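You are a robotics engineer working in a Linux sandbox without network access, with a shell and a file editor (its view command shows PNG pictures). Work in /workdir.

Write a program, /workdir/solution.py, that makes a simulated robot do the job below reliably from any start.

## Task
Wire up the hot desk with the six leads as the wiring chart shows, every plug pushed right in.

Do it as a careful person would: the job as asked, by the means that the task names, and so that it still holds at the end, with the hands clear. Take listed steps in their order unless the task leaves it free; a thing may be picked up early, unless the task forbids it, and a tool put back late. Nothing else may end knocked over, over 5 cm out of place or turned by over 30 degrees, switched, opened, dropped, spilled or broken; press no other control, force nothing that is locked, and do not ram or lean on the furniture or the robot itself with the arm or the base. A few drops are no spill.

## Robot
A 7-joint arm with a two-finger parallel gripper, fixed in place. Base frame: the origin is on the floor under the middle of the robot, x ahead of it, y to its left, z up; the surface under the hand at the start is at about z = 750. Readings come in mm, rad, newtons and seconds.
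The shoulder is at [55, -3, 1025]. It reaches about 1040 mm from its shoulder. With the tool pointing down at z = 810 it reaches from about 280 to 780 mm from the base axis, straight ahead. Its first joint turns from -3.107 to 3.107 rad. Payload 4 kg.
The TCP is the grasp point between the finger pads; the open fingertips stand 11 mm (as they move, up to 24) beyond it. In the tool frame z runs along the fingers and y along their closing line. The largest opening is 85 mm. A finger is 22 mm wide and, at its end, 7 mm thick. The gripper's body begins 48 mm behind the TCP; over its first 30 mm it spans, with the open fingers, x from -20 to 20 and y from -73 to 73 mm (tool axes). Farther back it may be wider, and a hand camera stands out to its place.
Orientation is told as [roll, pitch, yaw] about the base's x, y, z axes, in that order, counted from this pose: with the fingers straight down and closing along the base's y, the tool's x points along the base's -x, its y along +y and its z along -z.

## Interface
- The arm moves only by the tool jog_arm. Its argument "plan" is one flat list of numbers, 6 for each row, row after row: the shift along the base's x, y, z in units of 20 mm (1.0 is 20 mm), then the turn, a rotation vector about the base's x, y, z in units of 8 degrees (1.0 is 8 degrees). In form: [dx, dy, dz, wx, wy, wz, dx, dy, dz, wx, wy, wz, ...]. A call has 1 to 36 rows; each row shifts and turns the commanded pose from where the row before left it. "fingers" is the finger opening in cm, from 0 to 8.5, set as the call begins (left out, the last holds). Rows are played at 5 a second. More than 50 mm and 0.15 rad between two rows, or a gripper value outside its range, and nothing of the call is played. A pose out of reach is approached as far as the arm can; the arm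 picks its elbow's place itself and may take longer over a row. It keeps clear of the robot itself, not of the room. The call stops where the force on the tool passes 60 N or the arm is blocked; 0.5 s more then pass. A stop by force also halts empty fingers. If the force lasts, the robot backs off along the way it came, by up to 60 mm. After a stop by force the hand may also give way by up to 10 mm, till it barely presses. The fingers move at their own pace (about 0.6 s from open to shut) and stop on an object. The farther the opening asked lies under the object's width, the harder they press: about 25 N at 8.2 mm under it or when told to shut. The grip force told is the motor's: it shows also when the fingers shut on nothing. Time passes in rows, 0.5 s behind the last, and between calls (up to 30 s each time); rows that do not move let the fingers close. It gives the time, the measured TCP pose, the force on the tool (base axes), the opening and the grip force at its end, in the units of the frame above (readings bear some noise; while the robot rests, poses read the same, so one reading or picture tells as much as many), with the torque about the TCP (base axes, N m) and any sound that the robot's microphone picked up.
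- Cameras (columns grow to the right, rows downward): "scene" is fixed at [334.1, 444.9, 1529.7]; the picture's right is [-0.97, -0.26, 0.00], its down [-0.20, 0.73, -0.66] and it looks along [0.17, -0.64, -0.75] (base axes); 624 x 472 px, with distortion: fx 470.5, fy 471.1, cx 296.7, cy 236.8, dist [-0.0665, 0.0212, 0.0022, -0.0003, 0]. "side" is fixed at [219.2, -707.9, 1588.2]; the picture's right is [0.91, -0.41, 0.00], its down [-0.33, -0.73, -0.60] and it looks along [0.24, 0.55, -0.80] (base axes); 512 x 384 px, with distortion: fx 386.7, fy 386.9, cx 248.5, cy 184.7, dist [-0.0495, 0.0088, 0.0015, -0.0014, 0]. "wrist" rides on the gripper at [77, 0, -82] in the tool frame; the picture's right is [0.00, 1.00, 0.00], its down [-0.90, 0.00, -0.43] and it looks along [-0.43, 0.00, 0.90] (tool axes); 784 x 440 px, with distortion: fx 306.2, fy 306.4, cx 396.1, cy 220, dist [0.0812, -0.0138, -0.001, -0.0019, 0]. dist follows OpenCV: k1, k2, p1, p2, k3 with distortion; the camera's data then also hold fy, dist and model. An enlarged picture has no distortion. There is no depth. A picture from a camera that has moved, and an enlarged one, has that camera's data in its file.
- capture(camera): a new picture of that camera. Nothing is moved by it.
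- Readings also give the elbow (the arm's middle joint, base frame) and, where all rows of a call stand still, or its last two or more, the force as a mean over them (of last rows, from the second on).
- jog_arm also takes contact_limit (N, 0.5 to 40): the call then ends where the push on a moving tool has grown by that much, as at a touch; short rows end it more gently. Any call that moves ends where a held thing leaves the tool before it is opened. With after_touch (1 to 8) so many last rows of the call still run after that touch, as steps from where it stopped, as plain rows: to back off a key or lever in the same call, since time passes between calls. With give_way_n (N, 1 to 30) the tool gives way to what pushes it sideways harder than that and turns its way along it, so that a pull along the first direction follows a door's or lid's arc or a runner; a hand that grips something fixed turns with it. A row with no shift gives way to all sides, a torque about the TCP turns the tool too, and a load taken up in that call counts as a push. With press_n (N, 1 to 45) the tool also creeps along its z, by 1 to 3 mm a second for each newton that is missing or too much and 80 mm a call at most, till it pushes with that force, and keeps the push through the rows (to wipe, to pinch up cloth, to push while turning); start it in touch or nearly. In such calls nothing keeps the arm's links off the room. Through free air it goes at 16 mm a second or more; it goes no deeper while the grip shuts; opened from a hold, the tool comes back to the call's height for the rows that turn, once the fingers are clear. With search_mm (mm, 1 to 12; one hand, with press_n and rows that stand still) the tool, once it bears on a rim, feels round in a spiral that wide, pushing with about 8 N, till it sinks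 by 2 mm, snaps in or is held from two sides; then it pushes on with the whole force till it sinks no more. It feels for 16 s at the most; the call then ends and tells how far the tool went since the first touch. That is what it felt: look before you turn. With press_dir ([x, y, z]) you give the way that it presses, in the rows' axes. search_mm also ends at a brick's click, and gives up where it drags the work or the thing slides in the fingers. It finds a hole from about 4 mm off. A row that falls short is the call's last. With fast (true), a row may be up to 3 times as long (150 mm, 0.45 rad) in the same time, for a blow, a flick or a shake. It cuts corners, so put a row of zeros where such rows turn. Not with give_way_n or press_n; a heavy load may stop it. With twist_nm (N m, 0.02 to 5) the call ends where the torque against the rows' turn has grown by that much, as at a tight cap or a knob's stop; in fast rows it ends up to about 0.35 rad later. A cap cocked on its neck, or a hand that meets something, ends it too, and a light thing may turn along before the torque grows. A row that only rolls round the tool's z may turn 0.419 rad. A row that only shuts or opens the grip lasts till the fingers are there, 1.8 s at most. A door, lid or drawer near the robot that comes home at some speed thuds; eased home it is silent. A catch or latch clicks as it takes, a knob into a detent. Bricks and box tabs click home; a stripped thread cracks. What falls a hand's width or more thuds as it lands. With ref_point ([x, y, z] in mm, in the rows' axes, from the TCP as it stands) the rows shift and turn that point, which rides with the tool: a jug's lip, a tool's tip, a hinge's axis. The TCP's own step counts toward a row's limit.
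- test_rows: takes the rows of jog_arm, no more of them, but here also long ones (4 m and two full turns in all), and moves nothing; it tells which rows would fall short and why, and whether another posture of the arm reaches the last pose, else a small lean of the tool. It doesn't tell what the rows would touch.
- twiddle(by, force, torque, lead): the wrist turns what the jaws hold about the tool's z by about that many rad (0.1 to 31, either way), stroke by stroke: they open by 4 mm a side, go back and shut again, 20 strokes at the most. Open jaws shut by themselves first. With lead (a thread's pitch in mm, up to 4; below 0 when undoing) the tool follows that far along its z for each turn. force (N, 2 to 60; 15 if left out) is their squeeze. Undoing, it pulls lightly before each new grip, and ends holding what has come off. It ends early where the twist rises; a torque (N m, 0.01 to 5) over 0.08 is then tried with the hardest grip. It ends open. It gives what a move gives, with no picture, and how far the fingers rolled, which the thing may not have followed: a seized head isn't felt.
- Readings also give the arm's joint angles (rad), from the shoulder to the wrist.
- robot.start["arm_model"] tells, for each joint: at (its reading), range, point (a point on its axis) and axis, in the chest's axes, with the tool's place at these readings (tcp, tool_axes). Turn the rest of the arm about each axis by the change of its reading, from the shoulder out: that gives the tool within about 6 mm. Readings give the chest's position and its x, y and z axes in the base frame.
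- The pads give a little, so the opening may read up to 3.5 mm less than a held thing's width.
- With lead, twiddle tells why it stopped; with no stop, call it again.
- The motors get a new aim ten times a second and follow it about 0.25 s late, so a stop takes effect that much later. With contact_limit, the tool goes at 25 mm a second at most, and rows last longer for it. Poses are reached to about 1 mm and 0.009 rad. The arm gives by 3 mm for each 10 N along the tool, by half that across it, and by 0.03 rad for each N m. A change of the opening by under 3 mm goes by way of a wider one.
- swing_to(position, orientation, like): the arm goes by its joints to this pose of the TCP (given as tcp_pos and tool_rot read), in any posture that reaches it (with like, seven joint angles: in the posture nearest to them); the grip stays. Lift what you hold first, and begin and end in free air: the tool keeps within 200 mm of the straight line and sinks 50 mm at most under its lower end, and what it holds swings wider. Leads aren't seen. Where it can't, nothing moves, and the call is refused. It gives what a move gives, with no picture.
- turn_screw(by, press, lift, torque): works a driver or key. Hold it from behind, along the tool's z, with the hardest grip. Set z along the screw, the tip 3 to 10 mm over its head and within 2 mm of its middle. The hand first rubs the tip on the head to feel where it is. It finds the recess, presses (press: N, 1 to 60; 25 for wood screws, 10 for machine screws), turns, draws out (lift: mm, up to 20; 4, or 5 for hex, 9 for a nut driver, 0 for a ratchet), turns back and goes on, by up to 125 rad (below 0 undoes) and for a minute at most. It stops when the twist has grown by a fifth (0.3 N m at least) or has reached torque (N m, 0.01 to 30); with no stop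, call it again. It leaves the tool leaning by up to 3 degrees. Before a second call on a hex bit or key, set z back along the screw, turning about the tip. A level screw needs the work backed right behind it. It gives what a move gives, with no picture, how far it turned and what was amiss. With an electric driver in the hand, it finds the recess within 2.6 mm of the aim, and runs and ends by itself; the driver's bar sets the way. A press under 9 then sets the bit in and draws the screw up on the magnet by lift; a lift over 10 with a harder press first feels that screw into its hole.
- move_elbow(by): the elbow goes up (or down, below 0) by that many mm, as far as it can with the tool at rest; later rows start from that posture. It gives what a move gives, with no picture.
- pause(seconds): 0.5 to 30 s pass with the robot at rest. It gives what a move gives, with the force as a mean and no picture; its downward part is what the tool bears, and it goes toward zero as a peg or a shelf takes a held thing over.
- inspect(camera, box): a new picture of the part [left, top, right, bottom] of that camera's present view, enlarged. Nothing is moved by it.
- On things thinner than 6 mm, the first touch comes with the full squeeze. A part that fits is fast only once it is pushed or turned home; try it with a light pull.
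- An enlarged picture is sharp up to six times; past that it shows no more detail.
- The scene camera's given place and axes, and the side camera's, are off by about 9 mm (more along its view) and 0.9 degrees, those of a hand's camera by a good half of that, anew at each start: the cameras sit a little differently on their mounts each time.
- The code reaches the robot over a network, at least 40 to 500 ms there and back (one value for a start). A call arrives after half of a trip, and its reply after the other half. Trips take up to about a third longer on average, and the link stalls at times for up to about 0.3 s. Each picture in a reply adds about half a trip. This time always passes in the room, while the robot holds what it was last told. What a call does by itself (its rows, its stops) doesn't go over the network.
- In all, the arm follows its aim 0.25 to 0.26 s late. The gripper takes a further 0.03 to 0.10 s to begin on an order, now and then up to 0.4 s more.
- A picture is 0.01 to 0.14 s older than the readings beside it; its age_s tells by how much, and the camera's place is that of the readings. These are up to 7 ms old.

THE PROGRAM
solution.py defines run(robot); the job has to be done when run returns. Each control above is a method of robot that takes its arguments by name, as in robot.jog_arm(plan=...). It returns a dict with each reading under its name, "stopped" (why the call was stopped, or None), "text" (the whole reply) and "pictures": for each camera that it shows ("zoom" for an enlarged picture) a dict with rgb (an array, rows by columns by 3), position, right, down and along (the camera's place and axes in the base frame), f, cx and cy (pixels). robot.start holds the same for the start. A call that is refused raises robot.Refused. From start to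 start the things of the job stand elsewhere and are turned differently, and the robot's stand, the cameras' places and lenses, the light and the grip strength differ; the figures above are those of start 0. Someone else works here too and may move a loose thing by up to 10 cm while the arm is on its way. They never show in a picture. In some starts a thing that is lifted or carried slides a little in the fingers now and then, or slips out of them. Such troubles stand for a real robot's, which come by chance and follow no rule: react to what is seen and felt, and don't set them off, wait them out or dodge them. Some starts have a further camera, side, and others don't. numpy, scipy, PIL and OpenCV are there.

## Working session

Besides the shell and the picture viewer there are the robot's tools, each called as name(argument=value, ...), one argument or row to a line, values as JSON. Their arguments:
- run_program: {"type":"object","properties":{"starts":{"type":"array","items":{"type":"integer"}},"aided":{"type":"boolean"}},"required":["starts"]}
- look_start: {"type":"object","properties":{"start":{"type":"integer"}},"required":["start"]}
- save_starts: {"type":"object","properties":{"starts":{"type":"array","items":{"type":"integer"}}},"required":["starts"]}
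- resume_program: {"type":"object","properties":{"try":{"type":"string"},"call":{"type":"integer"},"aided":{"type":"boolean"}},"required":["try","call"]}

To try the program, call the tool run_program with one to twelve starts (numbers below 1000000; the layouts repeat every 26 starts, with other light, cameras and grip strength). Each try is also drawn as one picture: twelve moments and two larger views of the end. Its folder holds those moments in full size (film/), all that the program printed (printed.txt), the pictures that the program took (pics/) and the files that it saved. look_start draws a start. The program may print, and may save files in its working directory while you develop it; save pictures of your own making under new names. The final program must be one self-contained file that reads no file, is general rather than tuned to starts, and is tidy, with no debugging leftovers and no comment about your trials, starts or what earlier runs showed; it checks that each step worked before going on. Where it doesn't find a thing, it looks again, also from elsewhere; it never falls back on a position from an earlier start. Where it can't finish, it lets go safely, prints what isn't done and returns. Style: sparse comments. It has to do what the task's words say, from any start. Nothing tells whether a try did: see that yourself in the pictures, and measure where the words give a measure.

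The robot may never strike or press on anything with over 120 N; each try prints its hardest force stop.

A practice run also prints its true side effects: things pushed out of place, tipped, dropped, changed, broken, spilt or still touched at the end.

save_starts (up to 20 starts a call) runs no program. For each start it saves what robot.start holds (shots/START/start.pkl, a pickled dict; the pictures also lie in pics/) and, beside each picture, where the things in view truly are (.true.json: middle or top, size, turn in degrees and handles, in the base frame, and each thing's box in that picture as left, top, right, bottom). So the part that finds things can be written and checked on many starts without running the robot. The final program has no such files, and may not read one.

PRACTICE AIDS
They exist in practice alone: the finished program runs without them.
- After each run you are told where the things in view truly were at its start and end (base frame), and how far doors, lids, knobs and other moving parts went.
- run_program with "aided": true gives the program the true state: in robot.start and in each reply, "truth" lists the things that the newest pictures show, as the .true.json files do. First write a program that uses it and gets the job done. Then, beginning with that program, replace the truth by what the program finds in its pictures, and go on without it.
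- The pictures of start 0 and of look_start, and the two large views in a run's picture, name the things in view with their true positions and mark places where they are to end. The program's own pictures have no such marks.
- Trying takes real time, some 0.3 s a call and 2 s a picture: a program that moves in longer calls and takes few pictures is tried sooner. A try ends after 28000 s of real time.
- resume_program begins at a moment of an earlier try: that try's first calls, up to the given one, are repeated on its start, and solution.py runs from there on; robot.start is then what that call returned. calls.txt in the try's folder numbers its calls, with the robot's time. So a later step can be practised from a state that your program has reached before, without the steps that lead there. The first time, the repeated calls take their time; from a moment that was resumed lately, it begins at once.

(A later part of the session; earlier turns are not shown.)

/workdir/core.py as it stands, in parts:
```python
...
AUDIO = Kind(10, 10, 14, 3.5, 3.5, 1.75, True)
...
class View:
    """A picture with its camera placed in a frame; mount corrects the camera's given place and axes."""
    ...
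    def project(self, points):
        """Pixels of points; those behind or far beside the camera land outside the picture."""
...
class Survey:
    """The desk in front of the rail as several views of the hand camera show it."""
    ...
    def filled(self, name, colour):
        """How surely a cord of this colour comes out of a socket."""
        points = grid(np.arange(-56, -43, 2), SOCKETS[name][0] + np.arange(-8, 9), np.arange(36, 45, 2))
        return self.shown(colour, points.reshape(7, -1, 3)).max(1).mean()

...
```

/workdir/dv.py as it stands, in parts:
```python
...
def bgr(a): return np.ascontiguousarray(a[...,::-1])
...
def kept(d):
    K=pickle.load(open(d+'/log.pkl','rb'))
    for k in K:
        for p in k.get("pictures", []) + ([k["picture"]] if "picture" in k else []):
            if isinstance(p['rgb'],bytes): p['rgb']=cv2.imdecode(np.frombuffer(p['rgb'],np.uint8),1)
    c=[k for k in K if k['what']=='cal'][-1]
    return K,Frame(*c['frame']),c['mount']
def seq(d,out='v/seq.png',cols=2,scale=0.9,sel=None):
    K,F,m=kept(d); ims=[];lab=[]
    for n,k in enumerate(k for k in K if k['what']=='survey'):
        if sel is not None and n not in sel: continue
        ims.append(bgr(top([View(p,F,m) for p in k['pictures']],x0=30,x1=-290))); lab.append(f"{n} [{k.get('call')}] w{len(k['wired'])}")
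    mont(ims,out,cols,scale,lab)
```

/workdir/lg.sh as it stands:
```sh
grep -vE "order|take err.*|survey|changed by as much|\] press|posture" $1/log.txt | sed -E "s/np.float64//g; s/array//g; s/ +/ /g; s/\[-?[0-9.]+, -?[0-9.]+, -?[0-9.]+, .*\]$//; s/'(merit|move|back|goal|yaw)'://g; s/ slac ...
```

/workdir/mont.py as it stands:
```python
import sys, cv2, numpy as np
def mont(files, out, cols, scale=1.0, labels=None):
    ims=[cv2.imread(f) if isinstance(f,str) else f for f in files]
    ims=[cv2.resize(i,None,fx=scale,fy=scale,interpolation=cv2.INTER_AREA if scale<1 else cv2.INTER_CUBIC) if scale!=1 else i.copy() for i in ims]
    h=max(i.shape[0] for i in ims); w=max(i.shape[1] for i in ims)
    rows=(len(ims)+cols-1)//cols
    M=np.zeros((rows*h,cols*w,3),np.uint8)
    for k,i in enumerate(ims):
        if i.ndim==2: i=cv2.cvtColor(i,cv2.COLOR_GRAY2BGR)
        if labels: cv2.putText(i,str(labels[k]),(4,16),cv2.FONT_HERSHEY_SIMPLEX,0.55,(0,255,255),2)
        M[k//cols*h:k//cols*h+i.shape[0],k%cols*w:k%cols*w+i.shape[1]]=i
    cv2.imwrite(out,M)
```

run_program(
  starts=[9,17,23,0,2,7,4,14,1,3,5,6],
)

```text
start 9: the program ran to its end; ended at 954 s after 457 calls; force stops 0; side effects: none; picture: runs/021_start9/film.png
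truly, at the start (base frame, mm): black lead middle [307.0, 32.0, 753.0]; black plug middle [432.0, 59.0, 756.0], turned -88.0 degrees; black plug middle [426.0, 41.0, 756.0], turned -69.0 degrees; blue lead middle [343.0, -25.0, 754.0]; blue plug middle [470.0, -46.0, 756.0], turned -113.0 degrees; blue plug middle [446.0, -104.0, 756.0], turned -113.0 degrees; yellow lead middle [223.0, 141.0, 751.0]; yellow plug middle [333.0, 210.0, 756.0], turned -72.0 degrees; yellow plug middle [353.0, 149.0, 756.0], turned -72.0 degrees; white lead middle [251.0, -493.0, 752.0]; white plug middle [366.0, -453.0, 755.0], turned -87.0 degrees; white plug middle [381.0, -502.0, 755.0], turned -84.0 degrees; green lead middle [333.0, -299.0, 752.0]; green plug middle [416.0, -197.0, 755.0], turned -53.0 degrees; green plug middle [454.0, -249.0, 755.0], turned -53.0 degrees; red lead middle [301.0, -398.0, 754.0]
truly, at the end (base frame, mm): black lead middle [456.0, 7.0, 777.0]; black plug middle [543.0, -1.0, 792.0], turned -90.0 degrees; black plug middle [543.0, -75.0, 792.0], turned -90.0 degrees; blue lead middle [449.0, 88.0, 779.0]; blue plug middle [545.0, 220.0, 792.0], turned -90.0 degrees; blue plug middle [545.0, 51.0, 792.0], turned -90.0 degrees; yellow lead middle [442.0, 20.0, 779.0]; yellow plug middle [544.0, 160.0, 792.0], turned -90.0 degrees; yellow plug middle [545.0, -125.0, 792.0], turned -90.0 degrees; white lead middle [425.0, -261.0, 772.0]; white plug middle [543.0, -175.0, 792.0], turned -90.0 degrees; white plug middle [543.0, -348.0, 792.0], turned -90.0 degrees; green lead middle [429.0, -328.0, 770.0]; green plug middle [545.0, -225.0, 792.0], turned -90.0 degrees; green plug middle [545.0, -428.0, 792.0], turned -90.0 degrees; red lead middle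 [436.0, -400.0, 772.0]
[457] wired 12 pulls 9 setbacks 3 out 0 real 1581 {'swing_to': 17.2, 'jog_arm': 1208.2, 'capture': 231.8} t None

start 17: the program ran to its end; ended at 611 s after 300 calls; force stops 0; side effects: none; picture: runs/021_start17/film.png
truly, at the start (base frame, mm): black lead middle [295.0, -117.0, 752.0]; black plug middle [390.0, -203.0, 756.0], turned -146.0 degrees; black plug middle [337.0, -238.0, 756.0], turned -146.0 degrees; blue lead middle [215.0, -272.0, 753.0]; blue plug middle [339.0, -309.0, 756.0], turned -121.0 degrees; blue plug middle [306.0, -364.0, 756.0], turned -121.0 degrees; yellow lead middle [358.0, -154.0, 754.0]; yellow plug middle [467.0, -224.0, 756.0], turned -137.0 degrees; yellow plug middle [420.0, -268.0, 756.0], turned -137.0 degrees; white lead middle [-149.0, -544.0, 752.0]; white plug middle [-25.0, -579.0, 755.0], turned -120.0 degrees; white plug middle [-57.0, -634.0, 755.0], turned -120.0 degrees; green lead middle [130.0, -400.0, 752.0]; green plug middle [261.0, -404.0, 755.0], turned -106.0 degrees; green plug middle [243.0, -466.0, 755.0], turned -106.0 degrees; red lead middle [76.0, -473.0, 754.0]
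truly, at the end (base frame, mm): black lead middle [343.0, -270.0, 772.0]; black plug middle [419.0, -349.0, 792.0], turned -135.0 degrees; black plug middle [366.0, -401.0, 792.0], turned -135.0 degrees; blue lead middle [426.0, -176.0, 773.0]; blue plug middle [576.0, -194.0, 792.0], turned -135.0 degrees; blue plug middle [457.0, -313.0, 792.0], turned -135.0 degrees; yellow lead middle [362.0, -263.0, 776.0]; yellow plug middle [534.0, -236.0, 792.0], turned -135.0 degrees; yellow plug middle [332.0, -438.0, 792.0], turned -135.0 degrees; white lead middle [152.0, -450.0, 772.0]; white plug middle [295.0, -472.0, 792.0], turned -135.0 degrees; white plug middle [173.0, -594.0, 792.0], turned -135.0 degrees; green lead middle [107.0, -500.0, 770.0]; green plug middle [262.0, -509.0, 792.0], turned -135.0 degrees; green plug middle [118.0, -653.0, 792.0], turned -134.0 degrees; red lead middle [61.0, -556.0, 772.0]
[300] wired 12 pulls 1 setbacks 0 out 0 real 1041 {'swing_to': 16.6, 'jog_arm': 809.6, 'capture': 143.6} t None

start 23: the program crashed; ended at 571 s after 271 calls; force stops 0; side effects: none; picture: runs/021_start23/film.png
truly, at the start (base frame, mm): black lead middle [269.0, 426.0, 752.0]; black plug middle [368.0, 508.0, 756.0], turned -65.0 degrees; black plug middle [395.0, 450.0, 756.0], turned -65.0 degrees; blue lead middle [376.0, 152.0, 753.0]; blue plug middle [434.0, 268.0, 756.0], turned -41.0 degrees; blue plug middle [483.0, 226.0, 756.0], turned -41.0 degrees; yellow lead middle [146.0, 561.0, 753.0]; yellow plug middle [229.0, 660.0, 756.0], turned -54.0 degrees; yellow plug middle [267.0, 608.0, 756.0], turned -54.0 degrees; white lead middle [620.0, 74.0, 752.0]; white plug middle [720.0, 154.0, 755.0], turned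 -66.0 degrees; white plug middle [746.0, 96.0, 755.0], turned -66.0 degrees; green lead middle [492.0, 203.0, 754.0]; green plug middle [464.0, 335.0, 755.0], turned -13.0 degrees; green plug middle [526.0, 320.0, 755.0], turned -13.0 degrees; red lead middle [538.0, 148.0, 753.0]
truly, at the end (base frame, mm): black lead middle [353.0, 386.0, 767.0]; black plug middle [420.0, 489.0, 791.0], turned -45.0 degrees; black plug middle [472.0, 437.0, 792.0], turned -45.0 degrees; blue lead middle [259.0, 491.0, 772.0]; blue plug middle [265.0, 647.0, 792.0], turned -44.0 degrees; blue plug middle [384.0, 527.0, 792.0], turned -44.0 degrees; yellow lead middle [336.0, 431.0, 773.0]; yellow plug middle [307.0, 604.0, 792.0], turned -44.0 degrees; yellow plug middle [509.0, 403.0, 792.0], turned -46.0 degrees; white lead middle [524.0, 220.0, 769.0]; white plug middle [543.0, 366.0, 792.0], turned -45.0 degrees; white plug middle [665.0, 243.0, 792.0], turned -45.0 degrees; green lead middle [558.0, 187.0, 766.0]; green plug middle [572.0, 325.0, 786.0], turned -39.0 degrees; green plug middle [723.0, 189.0, 792.0], turned -45.0 degrees; red lead middle [622.0, 133.0, 771.0]
[271] wired 11 pulls 1 setbacks 2 out 0 real 1038 {'swing_to': 16.7, 'jog_arm': 771.5, 'capture': 177.8} t None
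Traceback (most recent call last):
  File "solution.py", line 1297, in run
    job.wire()
    ~~~~~~~~^^
  File "solution.py", line 1270, in wire
    elif (desk.all_found(order[0]) or looks >= len(SURVEYS) - 1) and self.advance(desk, order):
                                                                     ~~~~~~~~~~~~^^^^^^^^^^^^^
  File "solution.py", line 1253, in advance
    return any(self.work_on(desk, colour, slack) for _, _, colour, slack in ways)
  File "solution.py", line 1253, in <genexpr>
    return any(self.work_on(desk, colour, slack) for _, _, colour, slack in ways)
               ~~~~~~~~~~~~^^^^^^^^^^^^^^^^^^^^^
  File "solution.py", line 1227, in work_on
    pairs, pulled = desk.pairs(colour), self.pulled[colour]
                    ~~~~~~~~~~^^^^^^^^
  File "solution.py", line 880, in pairs
    return list(zip(plugs, sorted(names, key=lambda name: abs(SOCKETS[name][0] - plugs[0].centre[1]))))
                           ~~~~~~^^^^^^^^^^^^^^^^^^^^^^^^^^^^^^^^^^^^^^^^^^^^^^^^^^^^^^^^^^^^^^^^^^^^
  File "solution.py", line 880, in <lambda>
    return list(zip(plugs, sorted(names, key=lambda name: abs(SOCKETS[name][0] - plugs[0].centre[1]))))
                                                                                 ~~~~~^^^
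IndexError: list index out of range

start 0: the program ran to its end; ended at 638 s after 294 calls; force stops 0; side effects: none; picture: runs/021_start0/film.png
truly, at the start (base frame, mm): black lead middle [368.0, 60.0, 752.0]; black plug middle [490.0, 22.0, 756.0], turned -122.0 degrees; black plug middle [457.0, -32.0, 756.0], turned -122.0 degrees; blue lead middle [424.0, -58.0, 753.0]; blue plug middle [552.0, -88.0, 756.0], turned -120.0 degrees; blue plug middle [520.0, -144.0, 756.0], turned -120.0 degrees; yellow lead middle [426.0, 177.0, 753.0]; yellow plug middle [551.0, 145.0, 756.0], turned -119.0 degrees; yellow plug middle [521.0, 89.0, 756.0], turned -119.0 degrees; white lead middle [344.0, -503.0, 752.0]; white plug middle [470.0, -477.0, 755.0], turned -93.0 degrees; white plug middle [466.0, -541.0, 755.0], turned -93.0 degrees; green lead middle [402.0, -219.0, 752.0]; green plug middle [533.0, -222.0, 755.0], turned -105.0 degrees; green plug middle [516.0, -284.0, 755.0], turned -105.0 degrees; red lead middle [393.0, -359.0, 753.0]
truly, at the end (base frame, mm): black lead middle [479.0, -53.0, 772.0]; black plug middle [593.0, -51.0, 792.0], turned -90.0 degrees; black plug middle [593.0, -125.0, 792.0], turned -90.0 degrees; blue lead middle [478.0, 69.0, 771.0]; blue plug middle [595.0, 170.0, 792.0], turned -90.0 degrees; blue plug middle [594.0, 1.0, 792.0], turned -90.0 degrees; yellow lead middle [492.0, -32.0, 778.0]; yellow plug middle [594.0, 110.0, 792.0], turned -90.0 degrees; yellow plug middle [594.0, -175.0, 792.0], turned -90.0 degrees; white lead middle [490.0, -349.0, 772.0]; white plug middle [593.0, -225.0, 792.0], turned -90.0 degrees; white plug middle [593.0, -398.0, 792.0], turned -90.0 degrees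; green lead middle [480.0, -367.0, 768.0]; green plug middle [595.0, -275.0, 792.0], turned -90.0 degrees; green plug middle [595.0, -478.0, 791.0], turned -90.0 degrees; red lead middle [500.0, -429.0, 773.0]
[294] wired 12 pulls 0 setbacks 0 out 0 real 997 {'swing_to': 16.6, 'jog_arm': 779.5, 'capture': 142.6} t None

start 2: the program ran to its end; ended at 738 s after 314 calls; force stops 0; side effects: none; picture: runs/021_start2/film.png
truly, at the start (base frame, mm): black lead middle [180.0, 461.0, 752.0]; black plug middle [245.0, 577.0, 756.0], turned -71.0 degrees; black plug middle [266.0, 517.0, 756.0], turned -71.0 degrees; blue lead middle [268.0, 339.0, 753.0]; blue plug middle [340.0, 447.0, 756.0], turned -48.0 degrees; blue plug middle [383.0, 399.0, 756.0], turned -48.0 degrees; yellow lead middle [96.0, 422.0, 753.0]; yellow plug middle [99.0, 552.0, 756.0], turned -16.0 degrees; yellow plug middle [161.0, 535.0, 756.0], turned -16.0 degrees; white lead middle [571.0, -15.0, 752.0]; white plug middle [615.0, 106.0, 755.0], turned -34.0 degrees; white plug middle [667.0, 69.0, 755.0], turned -34.0 degrees; green lead middle [419.0, 222.0, 752.0]; green plug middle [419.0, 353.0, 755.0], turned -14.0 degrees; green plug middle [481.0, 337.0, 755.0], turned -14.0 degrees; red lead middle [477.0, 112.0, 753.0]
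truly, at the end (base frame, mm): black lead middle [360.0, 394.0, 769.0]; black plug middle [384.0, 525.0, 792.0], turned -45.0 degrees; black plug middle [437.0, 472.0, 792.0], turned -45.0 degrees; blue lead middle [205.0, 537.0, 772.0]; blue plug middle [229.0, 682.0, 792.0], turned -45.0 degrees; blue plug middle [349.0, 563.0, 792.0], turned -45.0 degrees; yellow lead middle [300.0, 467.0, 777.0]; yellow plug middle [272.0, 640.0, 792.0], turned -45.0 degrees; yellow plug middle [473.0, 438.0, 792.0], turned -45.0 degrees; white lead middle [485.0, 258.0, 771.0]; white plug middle [507.0, 402.0, 792.0], turned -45.0 degrees; white plug middle [630.0, 279.0, 792.0], turned -45.0 degrees; green lead middle [534.0, 214.0, 770.0]; green plug middle [544.0, 368.0, 792.0], turned -45.0 degrees; green plug middle [688.0, 224.0, 792.0], turned -44.0 degrees; red lead middle [591.0, 167.0, 772.0]
[314] wired 12 pulls 2 setbacks 0 out 0 real 1106 {'swing_to': 14.3, 'jog_arm': 852.9, 'capture': 162.8} t None

start 7: the program ran to its end; ended at 897 s after 402 calls; force stops 0; side effects: none; picture: runs/021_start7/film.png
truly, at the start (base frame, mm): black lead middle [413.0, -9.0, 752.0]; black plug middle [519.0, 64.0, 756.0], turned -70.0 degrees; black plug middle [541.0, 4.0, 756.0], turned -70.0 degrees; blue lead middle [354.0, -136.0, 754.0]; blue plug middle [453.0, -44.0, 756.0], turned -58.0 degrees; blue plug middle [475.0, -107.0, 756.0], turned -59.0 degrees; yellow lead middle [427.0, 231.0, 753.0]; yellow plug middle [557.0, 241.0, 756.0], turned -100.0 degrees; yellow plug middle [546.0, 178.0, 756.0], turned -100.0 degrees; white lead middle [398.0, -515.0, 752.0]; white plug middle [513.0, -458.0, 755.0], turned -78.0 degrees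; white plug middle [527.0, -520.0, 755.0], turned -78.0 degrees; green lead middle [453.0, -300.0, 755.0]; green plug middle [554.0, -221.0, 755.0], turned -66.0 degrees; green plug middle [580.0, -279.0, 755.0], turned -66.0 degrees; red lead middle [298.0, -207.0, 754.0]
truly, at the end (base frame, mm): black lead middle [476.0, -19.0, 764.0]; black plug middle [593.0, -1.0, 791.0], turned -90.0 degrees; black plug middle [593.0, -75.0, 791.0], turned -90.0 degrees; blue lead middle [476.0, 132.0, 771.0]; blue plug middle [595.0, 220.0, 792.0], turned -90.0 degrees; blue plug middle [595.0, 51.0, 792.0], turned -90.0 degrees; yellow lead middle [493.0, 18.0, 776.0]; yellow plug middle [594.0, 160.0, 792.0], turned -90.0 degrees; yellow plug middle [595.0, -125.0, 792.0], turned -90.0 degrees; white lead middle [476.0, -262.0, 771.0]; white plug middle [593.0, -175.0, 792.0], turned -90.0 degrees; white plug middle [593.0, -348.0, 792.0], turned -90.0 degrees; green lead middle [479.0, -327.0, 770.0]; green plug middle [595.0, -225.0, 792.0], turned -90.0 degrees; green plug middle [595.0, -428.0, 792.0], turned -89.0 degrees; red lead middle [487.0, -402.0, 775.0]
[402] wired 12 pulls 3 setbacks 1 out 0 real 1468 {'swing_to': 29.9, 'jog_arm': 1147.5, 'capture': 190.3} t None

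start 4: the program ran to its end; ended at 844 s after 374 calls; force stops 0; side effects: none; picture: runs/021_start4/film.png
truly, at the start (base frame, mm): black lead middle [223.0, 470.0, 753.0]; black plug middle [317.0, 555.0, 756.0], turned -67.0 degrees; black plug middle [343.0, 496.0, 756.0], turned -67.0 degrees; blue lead middle [284.0, 288.0, 753.0]; blue plug middle [389.0, 364.0, 756.0], turned -69.0 degrees; blue plug middle [413.0, 304.0, 756.0], turned -69.0 degrees; yellow lead middle [156.0, 342.0, 753.0]; yellow plug middle [145.0, 472.0, 756.0], turned -9.0 degrees; yellow plug middle [208.0, 461.0, 756.0], turned -9.0 degrees; white lead middle [589.0, 5.0, 752.0]; white plug middle [649.0, 118.0, 755.0], turned -42.0 degrees; white plug middle [696.0, 75.0, 755.0], turned -42.0 degrees; green lead middle [415.0, 225.0, 752.0]; green plug middle [530.0, 289.0, 755.0], turned -75.0 degrees; green plug middle [546.0, 227.0, 755.0], turned -75.0 degrees; red lead middle [579.0, 121.0, 753.0]
truly, at the end (base frame, mm): black lead middle [344.0, 423.0, 772.0]; black plug middle [420.0, 489.0, 792.0], turned -45.0 degrees; black plug middle [472.0, 437.0, 792.0], turned -45.0 degrees; blue lead middle [246.0, 498.0, 771.0]; blue plug middle [264.0, 647.0, 792.0], turned -45.0 degrees; blue plug middle [384.0, 527.0, 792.0], turned -45.0 degrees; yellow lead middle [335.0, 434.0, 775.0]; yellow plug middle [307.0, 604.0, 792.0], turned -45.0 degrees; yellow plug middle [509.0, 403.0, 792.0], turned -45.0 degrees; white lead middle [519.0, 226.0, 769.0]; white plug middle [543.0, 366.0, 792.0], turned -45.0 degrees; white plug middle [665.0, 244.0, 791.0], turned -45.0 degrees; green lead middle [598.0, 164.0, 772.0]; green plug middle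 [580.0, 333.0, 792.0], turned -45.0 degrees; green plug middle [723.0, 189.0, 792.0], turned -45.0 degrees; red lead middle [623.0, 136.0, 772.0]
[374] wired 12 pulls 6 setbacks 0 out 0 real 1400 {'swing_to': 18.0, 'jog_arm': 1092.4, 'capture': 198.6} t None

start 14: the program ran to its end; ended at 1144 s after 564 calls; force stops 0; side effects: none; picture: runs/021_start14/film.png
truly, at the start (base frame, mm): black lead middle [404.0, 138.0, 752.0]; black plug middle [531.0, 139.0, 756.0], turned -105.0 degrees; black plug middle [517.0, 76.0, 756.0], turned -105.0 degrees; blue lead middle [435.0, -106.0, 755.0]; blue plug middle [530.0, -17.0, 756.0], turned -61.0 degrees; blue plug middle [560.0, -73.0, 756.0], turned -61.0 degrees; yellow lead middle [290.0, 219.0, 752.0]; yellow plug middle [419.0, 224.0, 756.0], turned -103.0 degrees; yellow plug middle [406.0, 160.0, 757.0], turned -102.0 degrees; white lead middle [366.0, -515.0, 752.0]; white plug middle [451.0, -419.0, 755.0], turned -56.0 degrees; white plug middle [487.0, -472.0, 755.0], turned -56.0 degrees; green lead middle [389.0, -106.0, 753.0]; green plug middle [515.0, -139.0, 756.0], turned -115.0 degrees; green plug middle [487.0, -190.0, 755.0], turned -113.0 degrees; red lead middle [340.0, -232.0, 753.0]
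truly, at the end (base frame, mm): black lead middle [473.0, 19.0, 766.0]; black plug middle [593.0, 49.0, 792.0], turned -91.0 degrees; black plug middle [593.0, -25.0, 792.0], turned -90.0 degrees; blue lead middle [476.0, 182.0, 772.0]; blue plug middle [595.0, 270.0, 792.0], turned -90.0 degrees; blue plug middle [594.0, 101.0, 792.0], turned -90.0 degrees; yellow lead middle [493.0, 69.0, 774.0]; yellow plug middle [595.0, 210.0, 792.0], turned -90.0 degrees; yellow plug middle [594.0, -75.0, 792.0], turned -90.0 degrees; white lead middle [475.0, -213.0, 772.0]; white plug middle [592.0, -125.0, 792.0], turned -90.0 degrees; white plug middle [592.0, -298.0, 792.0], turned -90.0 degrees; green lead middle [484.0, -261.0, 768.0]; green plug middle [595.0, -175.0, 791.0], turned -90.0 degrees; green plug middle [595.0, -378.0, 792.0], turned -90.0 degrees; red lead middle [486.0, -350.0, 772.0]
[564] wired 12 pulls 12 setbacks 7 out 0 real 1884 {'swing_to': 24.5, 'jog_arm': 1448.5, 'capture': 278.4} t None

start 1: the program ran to its end; ended at 906 s after 380 calls; force stops 0; side effects: none; picture: runs/021_start1/film.png
truly, at the start (base frame, mm): black lead middle [317.0, 4.0, 752.0]; black plug middle [446.0, 11.0, 756.0], turned -101.0 degrees; black plug middle [434.0, -51.0, 756.0], turned -101.0 degrees; blue lead middle [378.0, -123.0, 753.0]; blue plug middle [507.0, -109.0, 756.0], turned -98.0 degrees; blue plug middle [499.0, -172.0, 756.0], turned -98.0 degrees; yellow lead middle [319.0, 164.0, 753.0]; yellow plug middle [449.0, 169.0, 756.0], turned -102.0 degrees; yellow plug middle [435.0, 106.0, 756.0], turned -102.0 degrees; white lead middle [415.0, -602.0, 752.0]; white plug middle [530.0, -544.0, 755.0], turned -78.0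 degrees; white plug middle [543.0, -607.0, 755.0], turned -78.0 degrees; green lead middle [432.0, -259.0, 752.0]; green plug middle [563.0, -270.0, 755.0], turned -109.0 degrees; green plug middle [542.0, -331.0, 755.0], turned -109.0 degrees; red lead middle [452.0, -487.0, 753.0]
truly, at the end (base frame, mm): black lead middle [471.0, -90.0, 770.0]; black plug middle [593.0, -51.0, 792.0], turned -90.0 degrees; black plug middle [593.0, -125.0, 792.0], turned -90.0 degrees; blue lead middle [475.0, 85.0, 772.0]; blue plug middle [594.0, 170.0, 792.0], turned -90.0 degrees; blue plug middle [595.0, 1.0, 792.0], turned -90.0 degrees; yellow lead middle [492.0, -32.0, 778.0]; yellow plug middle [594.0, 110.0, 792.0], turned -90.0 degrees; yellow plug middle [594.0, -175.0, 792.0], turned -91.0 degrees; white lead middle [479.0, -309.0, 767.0]; white plug middle [593.0, -225.0, 792.0], turned -90.0 degrees; white plug middle [592.0, -398.0, 791.0], turned -90.0 degrees; green lead middle [493.0, -411.0, 771.0]; green plug middle [595.0, -275.0, 792.0], turned -90.0 degrees; green plug middle [595.0, -478.0, 791.0], turned -90.0 degrees; red lead middle [487.0, -448.0, 770.0]
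[380] wired 12 pulls 6 setbacks 0 out 0 real 1351 {'swing_to': 18.5, 'jog_arm': 1044.8, 'capture': 200.8} t None

start 3: the program ran to its end; ended at 788 s after 341 calls; force stops 0; side effects: none; picture: runs/021_start3/film.png
truly, at the start (base frame, mm): black lead middle [333.0, 15.0, 752.0]; black plug middle [458.0, -14.0, 756.0], turned -117.0 degrees; black plug middle [429.0, -71.0, 756.0], turned -117.0 degrees; blue lead middle [378.0, -195.0, 753.0]; blue plug middle [501.0, -153.0, 756.0], turned -86.0 degrees; blue plug middle [506.0, -217.0, 756.0], turned -86.0 degrees; yellow lead middle [430.0, 89.0, 753.0]; yellow plug middle [560.0, 96.0, 756.0], turned -101.0 degrees; yellow plug middle [547.0, 33.0, 756.0], turned -101.0 degrees; white lead middle [422.0, -645.0, 752.0]; white plug middle [504.0, -546.0, 755.0], turned -54.0 degrees; white plug middle [541.0, -597.0, 755.0], turned -54.0 degrees; green lead middle [353.0, -303.0, 752.0]; green plug middle [476.0, -258.0, 755.0], turned -84.0 degrees; green plug middle [482.0, -322.0, 755.0], turned -84.0 degrees; red lead middle [360.0, -439.0, 753.0]
truly, at the end (base frame, mm): black lead middle [480.0, -101.0, 771.0]; black plug middle [593.0, -101.0, 792.0], turned -90.0 degrees; black plug middle [593.0, -175.0, 792.0], turned -90.0 degrees; blue lead middle [477.0, 22.0, 771.0]; blue plug middle [595.0, 120.0, 792.0], turned -90.0 degrees; blue plug middle [594.0, -49.0, 792.0], turned -90.0 degrees; yellow lead middle [492.0, -82.0, 778.0]; yellow plug middle [594.0, 60.0, 792.0], turned -89.0 degrees; yellow plug middle [594.0, -225.0, 792.0], turned -90.0 degrees; white lead middle [476.0, -365.0, 771.0]; white plug middle [592.0, -275.0, 792.0], turned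 -90.0 degrees; white plug middle [592.0, -448.0, 792.0], turned -90.0 degrees; green lead middle [482.0, -431.0, 767.0]; green plug middle [595.0, -325.0, 792.0], turned -90.0 degrees; green plug middle [595.0, -528.0, 792.0], turned -89.0 degrees; red lead middle [486.0, -500.0, 772.0]
[341] wired 12 pulls 2 setbacks 0 out 0 real 1155 {'swing_to': 17.8, 'jog_arm': 899.6, 'capture': 163.1} t None

start 5: the program ran to its end; ended at 770 s after 349 calls; force stops 0; side effects: none; picture: runs/021_start5/film.png
truly, at the start (base frame, mm): black lead middle [379.0, -219.0, 752.0]; black plug middle [505.0, -244.0, 756.0], turned -116.0 degrees; black plug middle [478.0, -302.0, 756.0], turned -116.0 degrees; blue lead middle [264.0, -354.0, 754.0]; blue plug middle [359.0, -409.0, 756.0], turned -113.0 degrees; blue plug middle [334.0, -469.0, 756.0], turned -113.0 degrees; yellow lead middle [497.0, -139.0, 753.0]; yellow plug middle [620.0, -179.0, 756.0], turned -123.0 degrees; yellow plug middle [586.0, -233.0, 756.0], turned -123.0 degrees; white lead middle [-117.0, -599.0, 752.0]; white plug middle [11.0, -609.0, 755.0], turned -109.0 degrees; white plug middle [-10.0, -669.0, 755.0], turned -109.0 degrees; green lead middle [178.0, -311.0, 752.0]; green plug middle [274.0, -398.0, 755.0], turned -148.0 degrees; green plug middle [225.0, -434.0, 755.0], turned -145.0 degrees; red lead middle [12.0, -422.0, 753.0]
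truly, at the end (base frame, mm): black lead middle [345.0, -321.0, 768.0]; black plug middle [454.0, -384.0, 791.0], turned -135.0 degrees; black plug middle [401.0, -437.0, 791.0], turned -135.0 degrees; blue lead middle [491.0, -195.0, 773.0]; blue plug middle [611.0, -229.0, 792.0], turned -135.0 degrees; blue plug middle [492.0, -349.0, 792.0], turned -135.0 degrees; yellow lead middle [396.0, -300.0, 776.0]; yellow plug middle [569.0, -272.0, 792.0], turned -135.0 degrees; yellow plug middle [367.0, -473.0, 792.0], turned -135.0 degrees; white lead middle [187.0, -485.0, 772.0]; white plug middle [331.0, -507.0, 792.0], turned -135.0 degrees; white plug middle [208.0, -630.0, 792.0], turned -135.0 degrees; green lead middle [142.0, -535.0, 770.0]; green plug middle [297.0, -544.0, 792.0], turned -135.0 degrees; green plug middle [153.0, -688.0, 791.0], turned -135.0 degrees; red lead middle [96.0, -591.0, 772.0]
[349] wired 12 pulls 1 setbacks 0 out 0 real 1211 {'swing_to': 21.6, 'jog_arm': 939.4, 'capture': 171.0} t None

start 6: the program ran to its end; ended at 834 s after 384 calls; force stops 0; side effects: none; picture: runs/021_start6/film.png
truly, at the start (base frame, mm): black lead middle [264.0, -98.0, 752.0]; black plug middle [378.0, -39.0, 756.0], turned -77.0 degrees; black plug middle [393.0, -101.0, 756.0], turned -77.0 degrees; blue lead middle [355.0, -197.0, 753.0]; blue plug middle [461.0, -122.0, 756.0], turned -69.0 degrees; blue plug middle [484.0, -182.0, 756.0], turned -69.0 degrees; yellow lead middle [301.0, 65.0, 753.0]; yellow plug middle [427.0, 97.0, 756.0], turned -90.0 degrees; yellow plug middle [427.0, 33.0, 756.0], turned -90.0 degrees; white lead middle [319.0, -625.0, 752.0]; white plug middle [445.0, -600.0,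 755.0], turned -93.0 degrees; white plug middle [442.0, -664.0, 755.0], turned -93.0 degrees; green lead middle [347.0, -339.0, 752.0]; green plug middle [459.0, -271.0, 755.0], turned -73.0 degrees; green plug middle [478.0, -332.0, 755.0], turned -73.0 degrees; red lead middle [314.0, -439.0, 753.0]
truly, at the end (base frame, mm): black lead middle [421.0, -142.0, 768.0]; black plug middle [543.0, -101.0, 792.0], turned -90.0 degrees; black plug middle [542.0, -175.0, 791.0], turned -90.0 degrees; blue lead middle [425.0, 35.0, 772.0]; blue plug middle [545.0, 120.0, 792.0], turned -90.0 degrees; blue plug middle [544.0, -49.0, 792.0], turned -90.0 degrees; yellow lead middle [442.0, -82.0, 777.0]; yellow plug middle [544.0, 60.0, 792.0], turned -90.0 degrees; yellow plug middle [544.0, -225.0, 792.0], turned -90.0 degrees; white lead middle [425.0, -362.0, 772.0]; white plug middle [542.0, -275.0, 792.0], turned -90.0 degrees; white plug middle [542.0, -448.0, 792.0], turned -90.0 degrees; green lead middle [429.0, -427.0, 771.0]; green plug middle [545.0, -325.0, 792.0], turned -90.0 degrees; green plug middle [545.0, -528.0, 792.0], turned -90.0 degrees; red lead middle [436.0, -500.0, 772.0]
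[384] wired 12 pulls 3 setbacks 1 out 0 real 1234 {'swing_to': 16.6, 'jog_arm': 948.7, 'capture': 177.2} t None
```

```bash
cd /workdir && tail -32 runs/021_start23/log.txt | cut -c1-200; echo; bash lg.sh runs/021_start14 190 | grep -v "short: stopped in row .*changed" | grep -v "'snap'"; grep -hE "SWING|LOOSE|CAME|REFIT|OUT OF" runs/021_start*/log.txt | cut -c1-150
```

```text
[186] push DOCK VIDEO (0, 0) at [-0.2  0.  -1.2] [-13.9   0.3   2.4] 'snap' [0.8, 0.9, 0.7, 1.5, 2.3, -0.8, 0.9]
[195] survey 11 green:[(-115,29,-74,0.72),(-112,81,-106,0.29)]
[195] order ['green'] looks 0
[195] PLUG green [-115.2   29.9] -74 SPEAKER AUDIO lean 20 opening 19 slack 0 
[199] take err [ 0.1 -0.7 -0.3] open 9.9 of 10 [-0.3  0.1  0.1]
[201] short: stopped in row 18: the force on the tool changed [ -21.9 -253.1   63.9] [0.36, 0.93, 0.37, 1.26, 2.43, -0.82, 1.06]
[201] push SPEAKER AUDIO (0, 0) at [ 0.3  0.1 -0.3] [-0.2  0.8  0.6] 'snap' [0.4, 0.9, 0.4, 1.3, 2.4, -0.8, 1.1]
[210] survey 12 green:[(-113,173,100,0.71)]
[210] order ['green'] looks 0
[210] PLUG green [-113.9  173.1] 100 DOCK AUDIO lean 15 opening 16 slack 3 aside [-4.  4.  0.]
[213] short: stopped in row 10: the force on the tool changed [-112.2  164.7   30.9] [0.82, 0.82, 0.06, 1.6, 2.72, -0.83, 2.05]
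[213] LANDED HIGH [ 0.4 -1.3  4.4]
[214] SETBACK
[222] survey 13 green:[(-125,145,61,0.65)]
[222] order ['green'] looks 0
[222] PLUG green [-125.4  145.5] 62 DOCK AUDIO lean 15 opening 19 slack 0 
[226] take err [ 0.5  0.6 -0. ] open 10.2 of 10 [-0.  -0.   0.4]
[228] short: stopped in row 12: the force on the tool changed [-32.5 -49.1  63. ] [0.85, 0.81, 0.54, 1.57, 2.42, -0.7, 0.8]
[228] push DOCK AUDIO (0, 0) at [-12.2   0.7  -1.1] [-2.5  0.6 -0.2] '' [0.9, 0.8, 0.5, 1.6, 2.4, -0.7, 0.8]
[232] short: stopped in row 15: the force on the tool changed [-27.7 -50.   65.9] [0.85, 0.82, 0.54, 1.55, 2.42, -0.72, 0.8]
[232] push DOCK AUDIO (0, 2.5) at [-7.4 -0.1  1.8] [ 0.5  0.1 -3.1] '' [0.8, 0.8, 0.5, 1.5, 2.4, -0.7, 0.8]
[235] push DOCK AUDIO (0, 2.5) at [ 3.3 -0.2  3.2] [-5.2  0.8  3.9] '' [0.8, 0.8, 0.5, 1.5, 2.4, -0.7, 0.8]
[238] short: stopped in row 10: the force on the tool changed [-16.6 -50.   66.5] [0.85, 0.85, 0.56, 1.48, 2.44, -0.79, 0.75]
[239] short: stopped in row 3: the held thing left the tool;  [-21.5 -50.8  66.7] [0.85, 0.84, 0.55, 1.51, 2.44, -0.76, 0.77]
[241] SETBACK
[249] survey 14 green:[]
[249] order ['green'] looks 0
[259] survey 15 green:[]
[259] order ['green'] looks 1
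[271] survey 16 green:[]
[271] order ['green'] looks 2
[271] wired 11 pulls 1 setbacks 2 out 0 real 1038 {'swing_to': 16.7, 'jog_arm': 771.5, 'capture': 177.8} t None

[1] POSTURE 
[13] cal 0.86 [ 607.3 -125.2 749.9] -0.06 [-0.2 5.1 -1.7] [ 0.3 0.8 -0.2] 19 shoulder [-549.1 119.6 274.8]
[21] PLUG black [-87.3 201.1] -14 DOCK POWER lean 15 op 21 
[38] PLUG black [-65. 268.3] -18 OUTLET POWER lean 15 op 21 
[57] PLUG blue [-76.5 108.4] 30 PHONE NET lean 15 op 23 aside [8. 8. 0.]
[59] STOPPED ABOVE [8.9 6.2 1.3]
[60] SETBACK
[68] PULL blue [-76. 108.2] 27 {'black'} { 2.1,  ([-50., -30., -27.]),  47.0,  ([-120.7, 60.5]),  4, 'lean': 15}
[73] dragged [1. 1.4 5.4] 3.8 [ 0.9 -0.2 -0.5]
[82] PULL blue [-89.8 113.2] 33 {'black'} { -1.8,  ([-60., -30., -30.]),  47.0,  ([-142.6, 63.2]),  7, 'lean': 15}
[87] dragged [-0.5 -0.1 5.7] 4.0 [-0.2 -0.1 0. ]
[96] PULL blue [-121.2 122.4] 42 {'black'} { 15.9,  ([ 30. , 20. , -41.5]),  0.0,  ([-91.2, 142.4]),  0, 'lean': 15}
[101] dragged [-1.3 1.2 5.2] 14.4 [-0.2 -0.2 -0.9]
[110] PULL yellow [-162.2 173. ] -22 {'black'} { 3.1,  ([-20. , 50. , 21.5]),  52.0,  ([-179.8, 234.1]),  -9, 'lean': 0}
[115] dragged [-0.1 -0.1 5.7] 4.0 [0.4 0. 0.3]
[124] PULL yellow [-179.6 221.3] -12 {'black'} { 9.1,  ([-20. , 60. , 11.5]),  37.0,  ([-199.2, 285.1]),  -6, 'lean': 0}
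[129] dragged [0. 0.1 6.1] 4.1 [-0.3 -1.2 -0.1]
[138] PLUG yellow [-198.6 290.2] 3 DOCK LAN lean 15 op 23 
[156] PLUG yellow [-149.1 313.5] 72 PHONE PC lean 15 op 23 
[171] PLUG red [-161.3 -182.7] -22 MONITOR VIDEO lean 15 op 29 
[187] PLUG red [ -67. -126.] 46 DOCK VIDEO lean 15 op 29 
[203] PLUG green [-120.9 -64.3] -24 SPEAKER AUDIO lean 20 op 19 
[210] push SPEAKER AUDIO [-0.4 -0.2 -3.6] [-12.1 2.9 1. ] '' 
[213] push SPEAKER AUDIO [ 2. -0.1 -3.8] [ 0.5 -0.4 0.1] '' 
[225] PULL green [-80.6 19.8] 10 {'black', 'blue'} { 8.6,  ([ 10., -40., 0.]),  42.0,  ([-71.9, -15.9]),  16, 'lean': 0} slack 3
[230] dragged [-0.3 -0.3 5.9] 2.7 [ 0.9 -0.3 -0.4]
[239] PULL green [-69.5 -23.8] 4 {'black', 'blue'} { 14.3,  ([-10., -50., 0.]),  42.0,  ([-80.3, -69.6]),  10, 'lean': 0}
[244] dragged [-0.2 1.2 6.1] 4.4 [ 0.5 0.1 -0.2]
[253] PULL green [-79.1 -77. ] -7 {'blue'} { 12.8,  ([10., 90., 0.]),  37.0,  ([-70.3, 8.5]),  -14, 'lean': 30}
[258] dragged [-1.8 -0.8 4.6] 4.0 [-0.1 0.2 0.4]
[259] SWING BACK [-141.8 22.7 130.1] 
[261] POSTURE 
[269] PULL green [-70.7 6.3] -3 {'black', 'blue'} { 25.2,  ([-50., -80., 0.]),  37.0,  ([-120.7, -70.4]),  2, 'lean': 0}
[274] dragged [-0.7 1.6 5.5] 4.6 [ 0.6 -0.2 0.1]
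[283] PULL white [-156.4 -294.6] 32 {'red'} { 8.9,  ([-20. , -20. , -31.5]),  7.0,  ([-175.4, -318.3]),  0, 'lean': 0}
[288] dragged [-1.6 -0.7 6.1] 16.2 [-0.3 0.3 -0.5]
[297] PLUG white [-170.2 -314.9] 12 DOCK USB lean 15 op 25 
[314] PLUG white [-123.5 -332.8] -53 READER USB lean 47 op 25 slack 3 aside [0. 0. 0.]
[323] SWING BACK [ -84.4 -172.7 131.6] 
[325] POSTURE 
[333] PLUG green [-120.9 -73.1] -13 DOCK AUDIO lean 15 op 19 
[341] push DOCK AUDIO [-10.4 0.1 -1.8] [-1.9 0.3 0. ] '' 
[346] push DOCK AUDIO (0, 2.5) at [-10.6 0.5 1.9] [-1.5 0.5 0.7] '' 
[359] PULL blue [-105.7 106.4] 38 {'black', 'yellow'} { 19.0,  ([-70. , -50. , -38.5]),  57.0,  ([-163.3, 28.4]),  7, 'lean': 0}
[364] dragged [ 0.6 -0.7 5.7] 4.5 [-0.4 -0.6 -0.2]
[373] PLUG blue [-140.4 66. ] 47 PHONE NET lean 15 op 23 
[390] PLUG blue [-86.3 -18.4] -90 OUTLET DATA lean 10 op 23 slack 3 aside [ 0. -12. 0.]
[392] STOPPED ABOVE [ 0.4 -10. 7. ]
[393] SETBACK
[401] PLUG blue [-88.2 -9.3] -86 OUTLET DATA lean 10 op 20 slack 8 aside [-8. 8. 0.]
[403] STOPPED ABOVE [-6.6 6.6 0.8]
[404] SETBACK
[412] PLUG blue [-118.7 91.2] -70 OUTLET DATA lean 5 op 20 slack 8 aside [-4. -4. 0.]
[414] STOPPED ABOVE [-1.9 -2.2 -0.6]
[415] LANDED HIGH [-1.9 -0.8 12.5]
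[416] SETBACK
[424] PLUG blue [-114.7 89. ] -68 OUTLET DATA lean 10 op 20 slack 8 aside [-8. -4. 0.]
[427] LANDED HIGH [ 0.5 1.2 11.8]
[428] SETBACK
[436] PLUG blue [-108.2 87.2] -67 OUTLET DATA lean 10 op 20 slack 8 aside [-8. -4. 0.]
[439] LANDED HIGH [-1.8 2.6 11.6]
[440] SETBACK
[448] PLUG blue [-103.2 86.5] -64 OUTLET DATA lean 15 op 20 slack 8 aside [-8. -8. 0.]
[451] LANDED HIGH [-3.1 2.8 11.9]
[452] SETBACK
[460] PULL blue [-101.2 88.8] -62 {'black', 'yellow'} { -15.2,  ([-20., -10., 0.]),  57.0,  ([-117.6, 81.3]),  -57, 'lean': 15} slack 8
[465] dragged [ 0.8 -0.9 5.1] 6.9 [ 0.9 -0.5 -0.1]
[474] PLUG blue [-130.9 82. ] -78 OUTLET DATA lean 15 op 23 slack 8 
[484] push OUTLET DATA [-4.8 -0.1 -0.6] [-0.4 1.3 0.3] '' 
[564] wired 12 pulls 12 setbacks 7 out 0 real 1884 {'swing_to': 24.5, 'jog_arm': 1448.5, 'capture': 278.4} t None
[259] SWING BACK [-141.8   22.7  130.1] [-0.71, 0.34, -0.51, 2.37, 2.07, 0.13, 1.21]
[323] SWING BACK [ -84.4 -172.7  131.6] [-1.53, 0.86, -0.96, 2.05, 2.65, 0.04, 1.47]
[279] LOOSE DOCK POWER [-21.8 100.2  58.8] 11.5
[314] LOOSE MONITOR VIDEO [ -25.  -350.7   63.8] 20.3
[259] LOOSE DOCK POWER [-19.1 100.2  62.2] 11.6
[265] SWING BACK [-83.9  48.8 130.5] [-1.9, 0.72, -1.0, 2.31, 2.51, 0.45, 1.16]
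[291] LOOSE SPEAKER AUDIO [ -22.5 -253.1   61.8] 10.0
[314] LOOSE SPEAKER AUDIO [ -23.5 -253.5   63.4] 9.9
[327] LOOSE SPEAKER AUDIO [ -24.4 -253.5   62.4] 10.1
[340] LOOSE SPEAKER AUDIO [ -24.8 -253.3   62.4] 10.2
[302] LOOSE PHONE PC [-18.7 334.7  61.7] 14.7
[317] LOOSE DOCK POWER [-21.6 100.   62.3] 11.5
[347] LOOSE SPEAKER AUDIO [ -24.4 -253.2   63.4] 9.9
[222] SWING BACK [-85.3 224.8 130.2] [-0.01, 0.38, -0.23, 2.32, 2.26, 0.24, 0.75]
[334] SWING BACK [-83.8 227.  129.8] [-0.02, 0.39, -0.24, 2.31, 2.24, 0.24, 0.77]
[375] LOOSE SPEAKER AUDIO [ -23.6 -253.8   63.6] 10.0
[385] LOOSE SPEAKER AUDIO [ -22.9 -253.7   64.5] 10.1
```

```bash
cd /workdir && python3 -c "
from dv import *
K,F,m=kept('runs/021_start23'); S=[k for k in K if k['what']=='survey']
ims=[]
for k in S[-3:]:
    V=[View(p,F,m) for p in k['pictures']]
    V.sort(key=lambda v:abs(v.eye[1]+50))
    for v in V[:2]:
        c=v.project(np.array([-40,-50,35.])).astype(int); x0=np.clip(c[0]-80,0,784-160); y0=np.clip(c[1]-50,0,440-130)
        ims.append(cv2.resize(bgr(v.rgb[y0:y0+130,x0:x0+160]),None,fx=3,fy=3,interpolation=cv2.INTER_CUBIC))
    print(Survey(V).filled('DOCK AUDIO','green'))
mont(ims,'v/seq.png',3,1.0,[str(i) for i in range(len(ims))])"
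```

```text
0.5376012
0.530902
0.51890844
```

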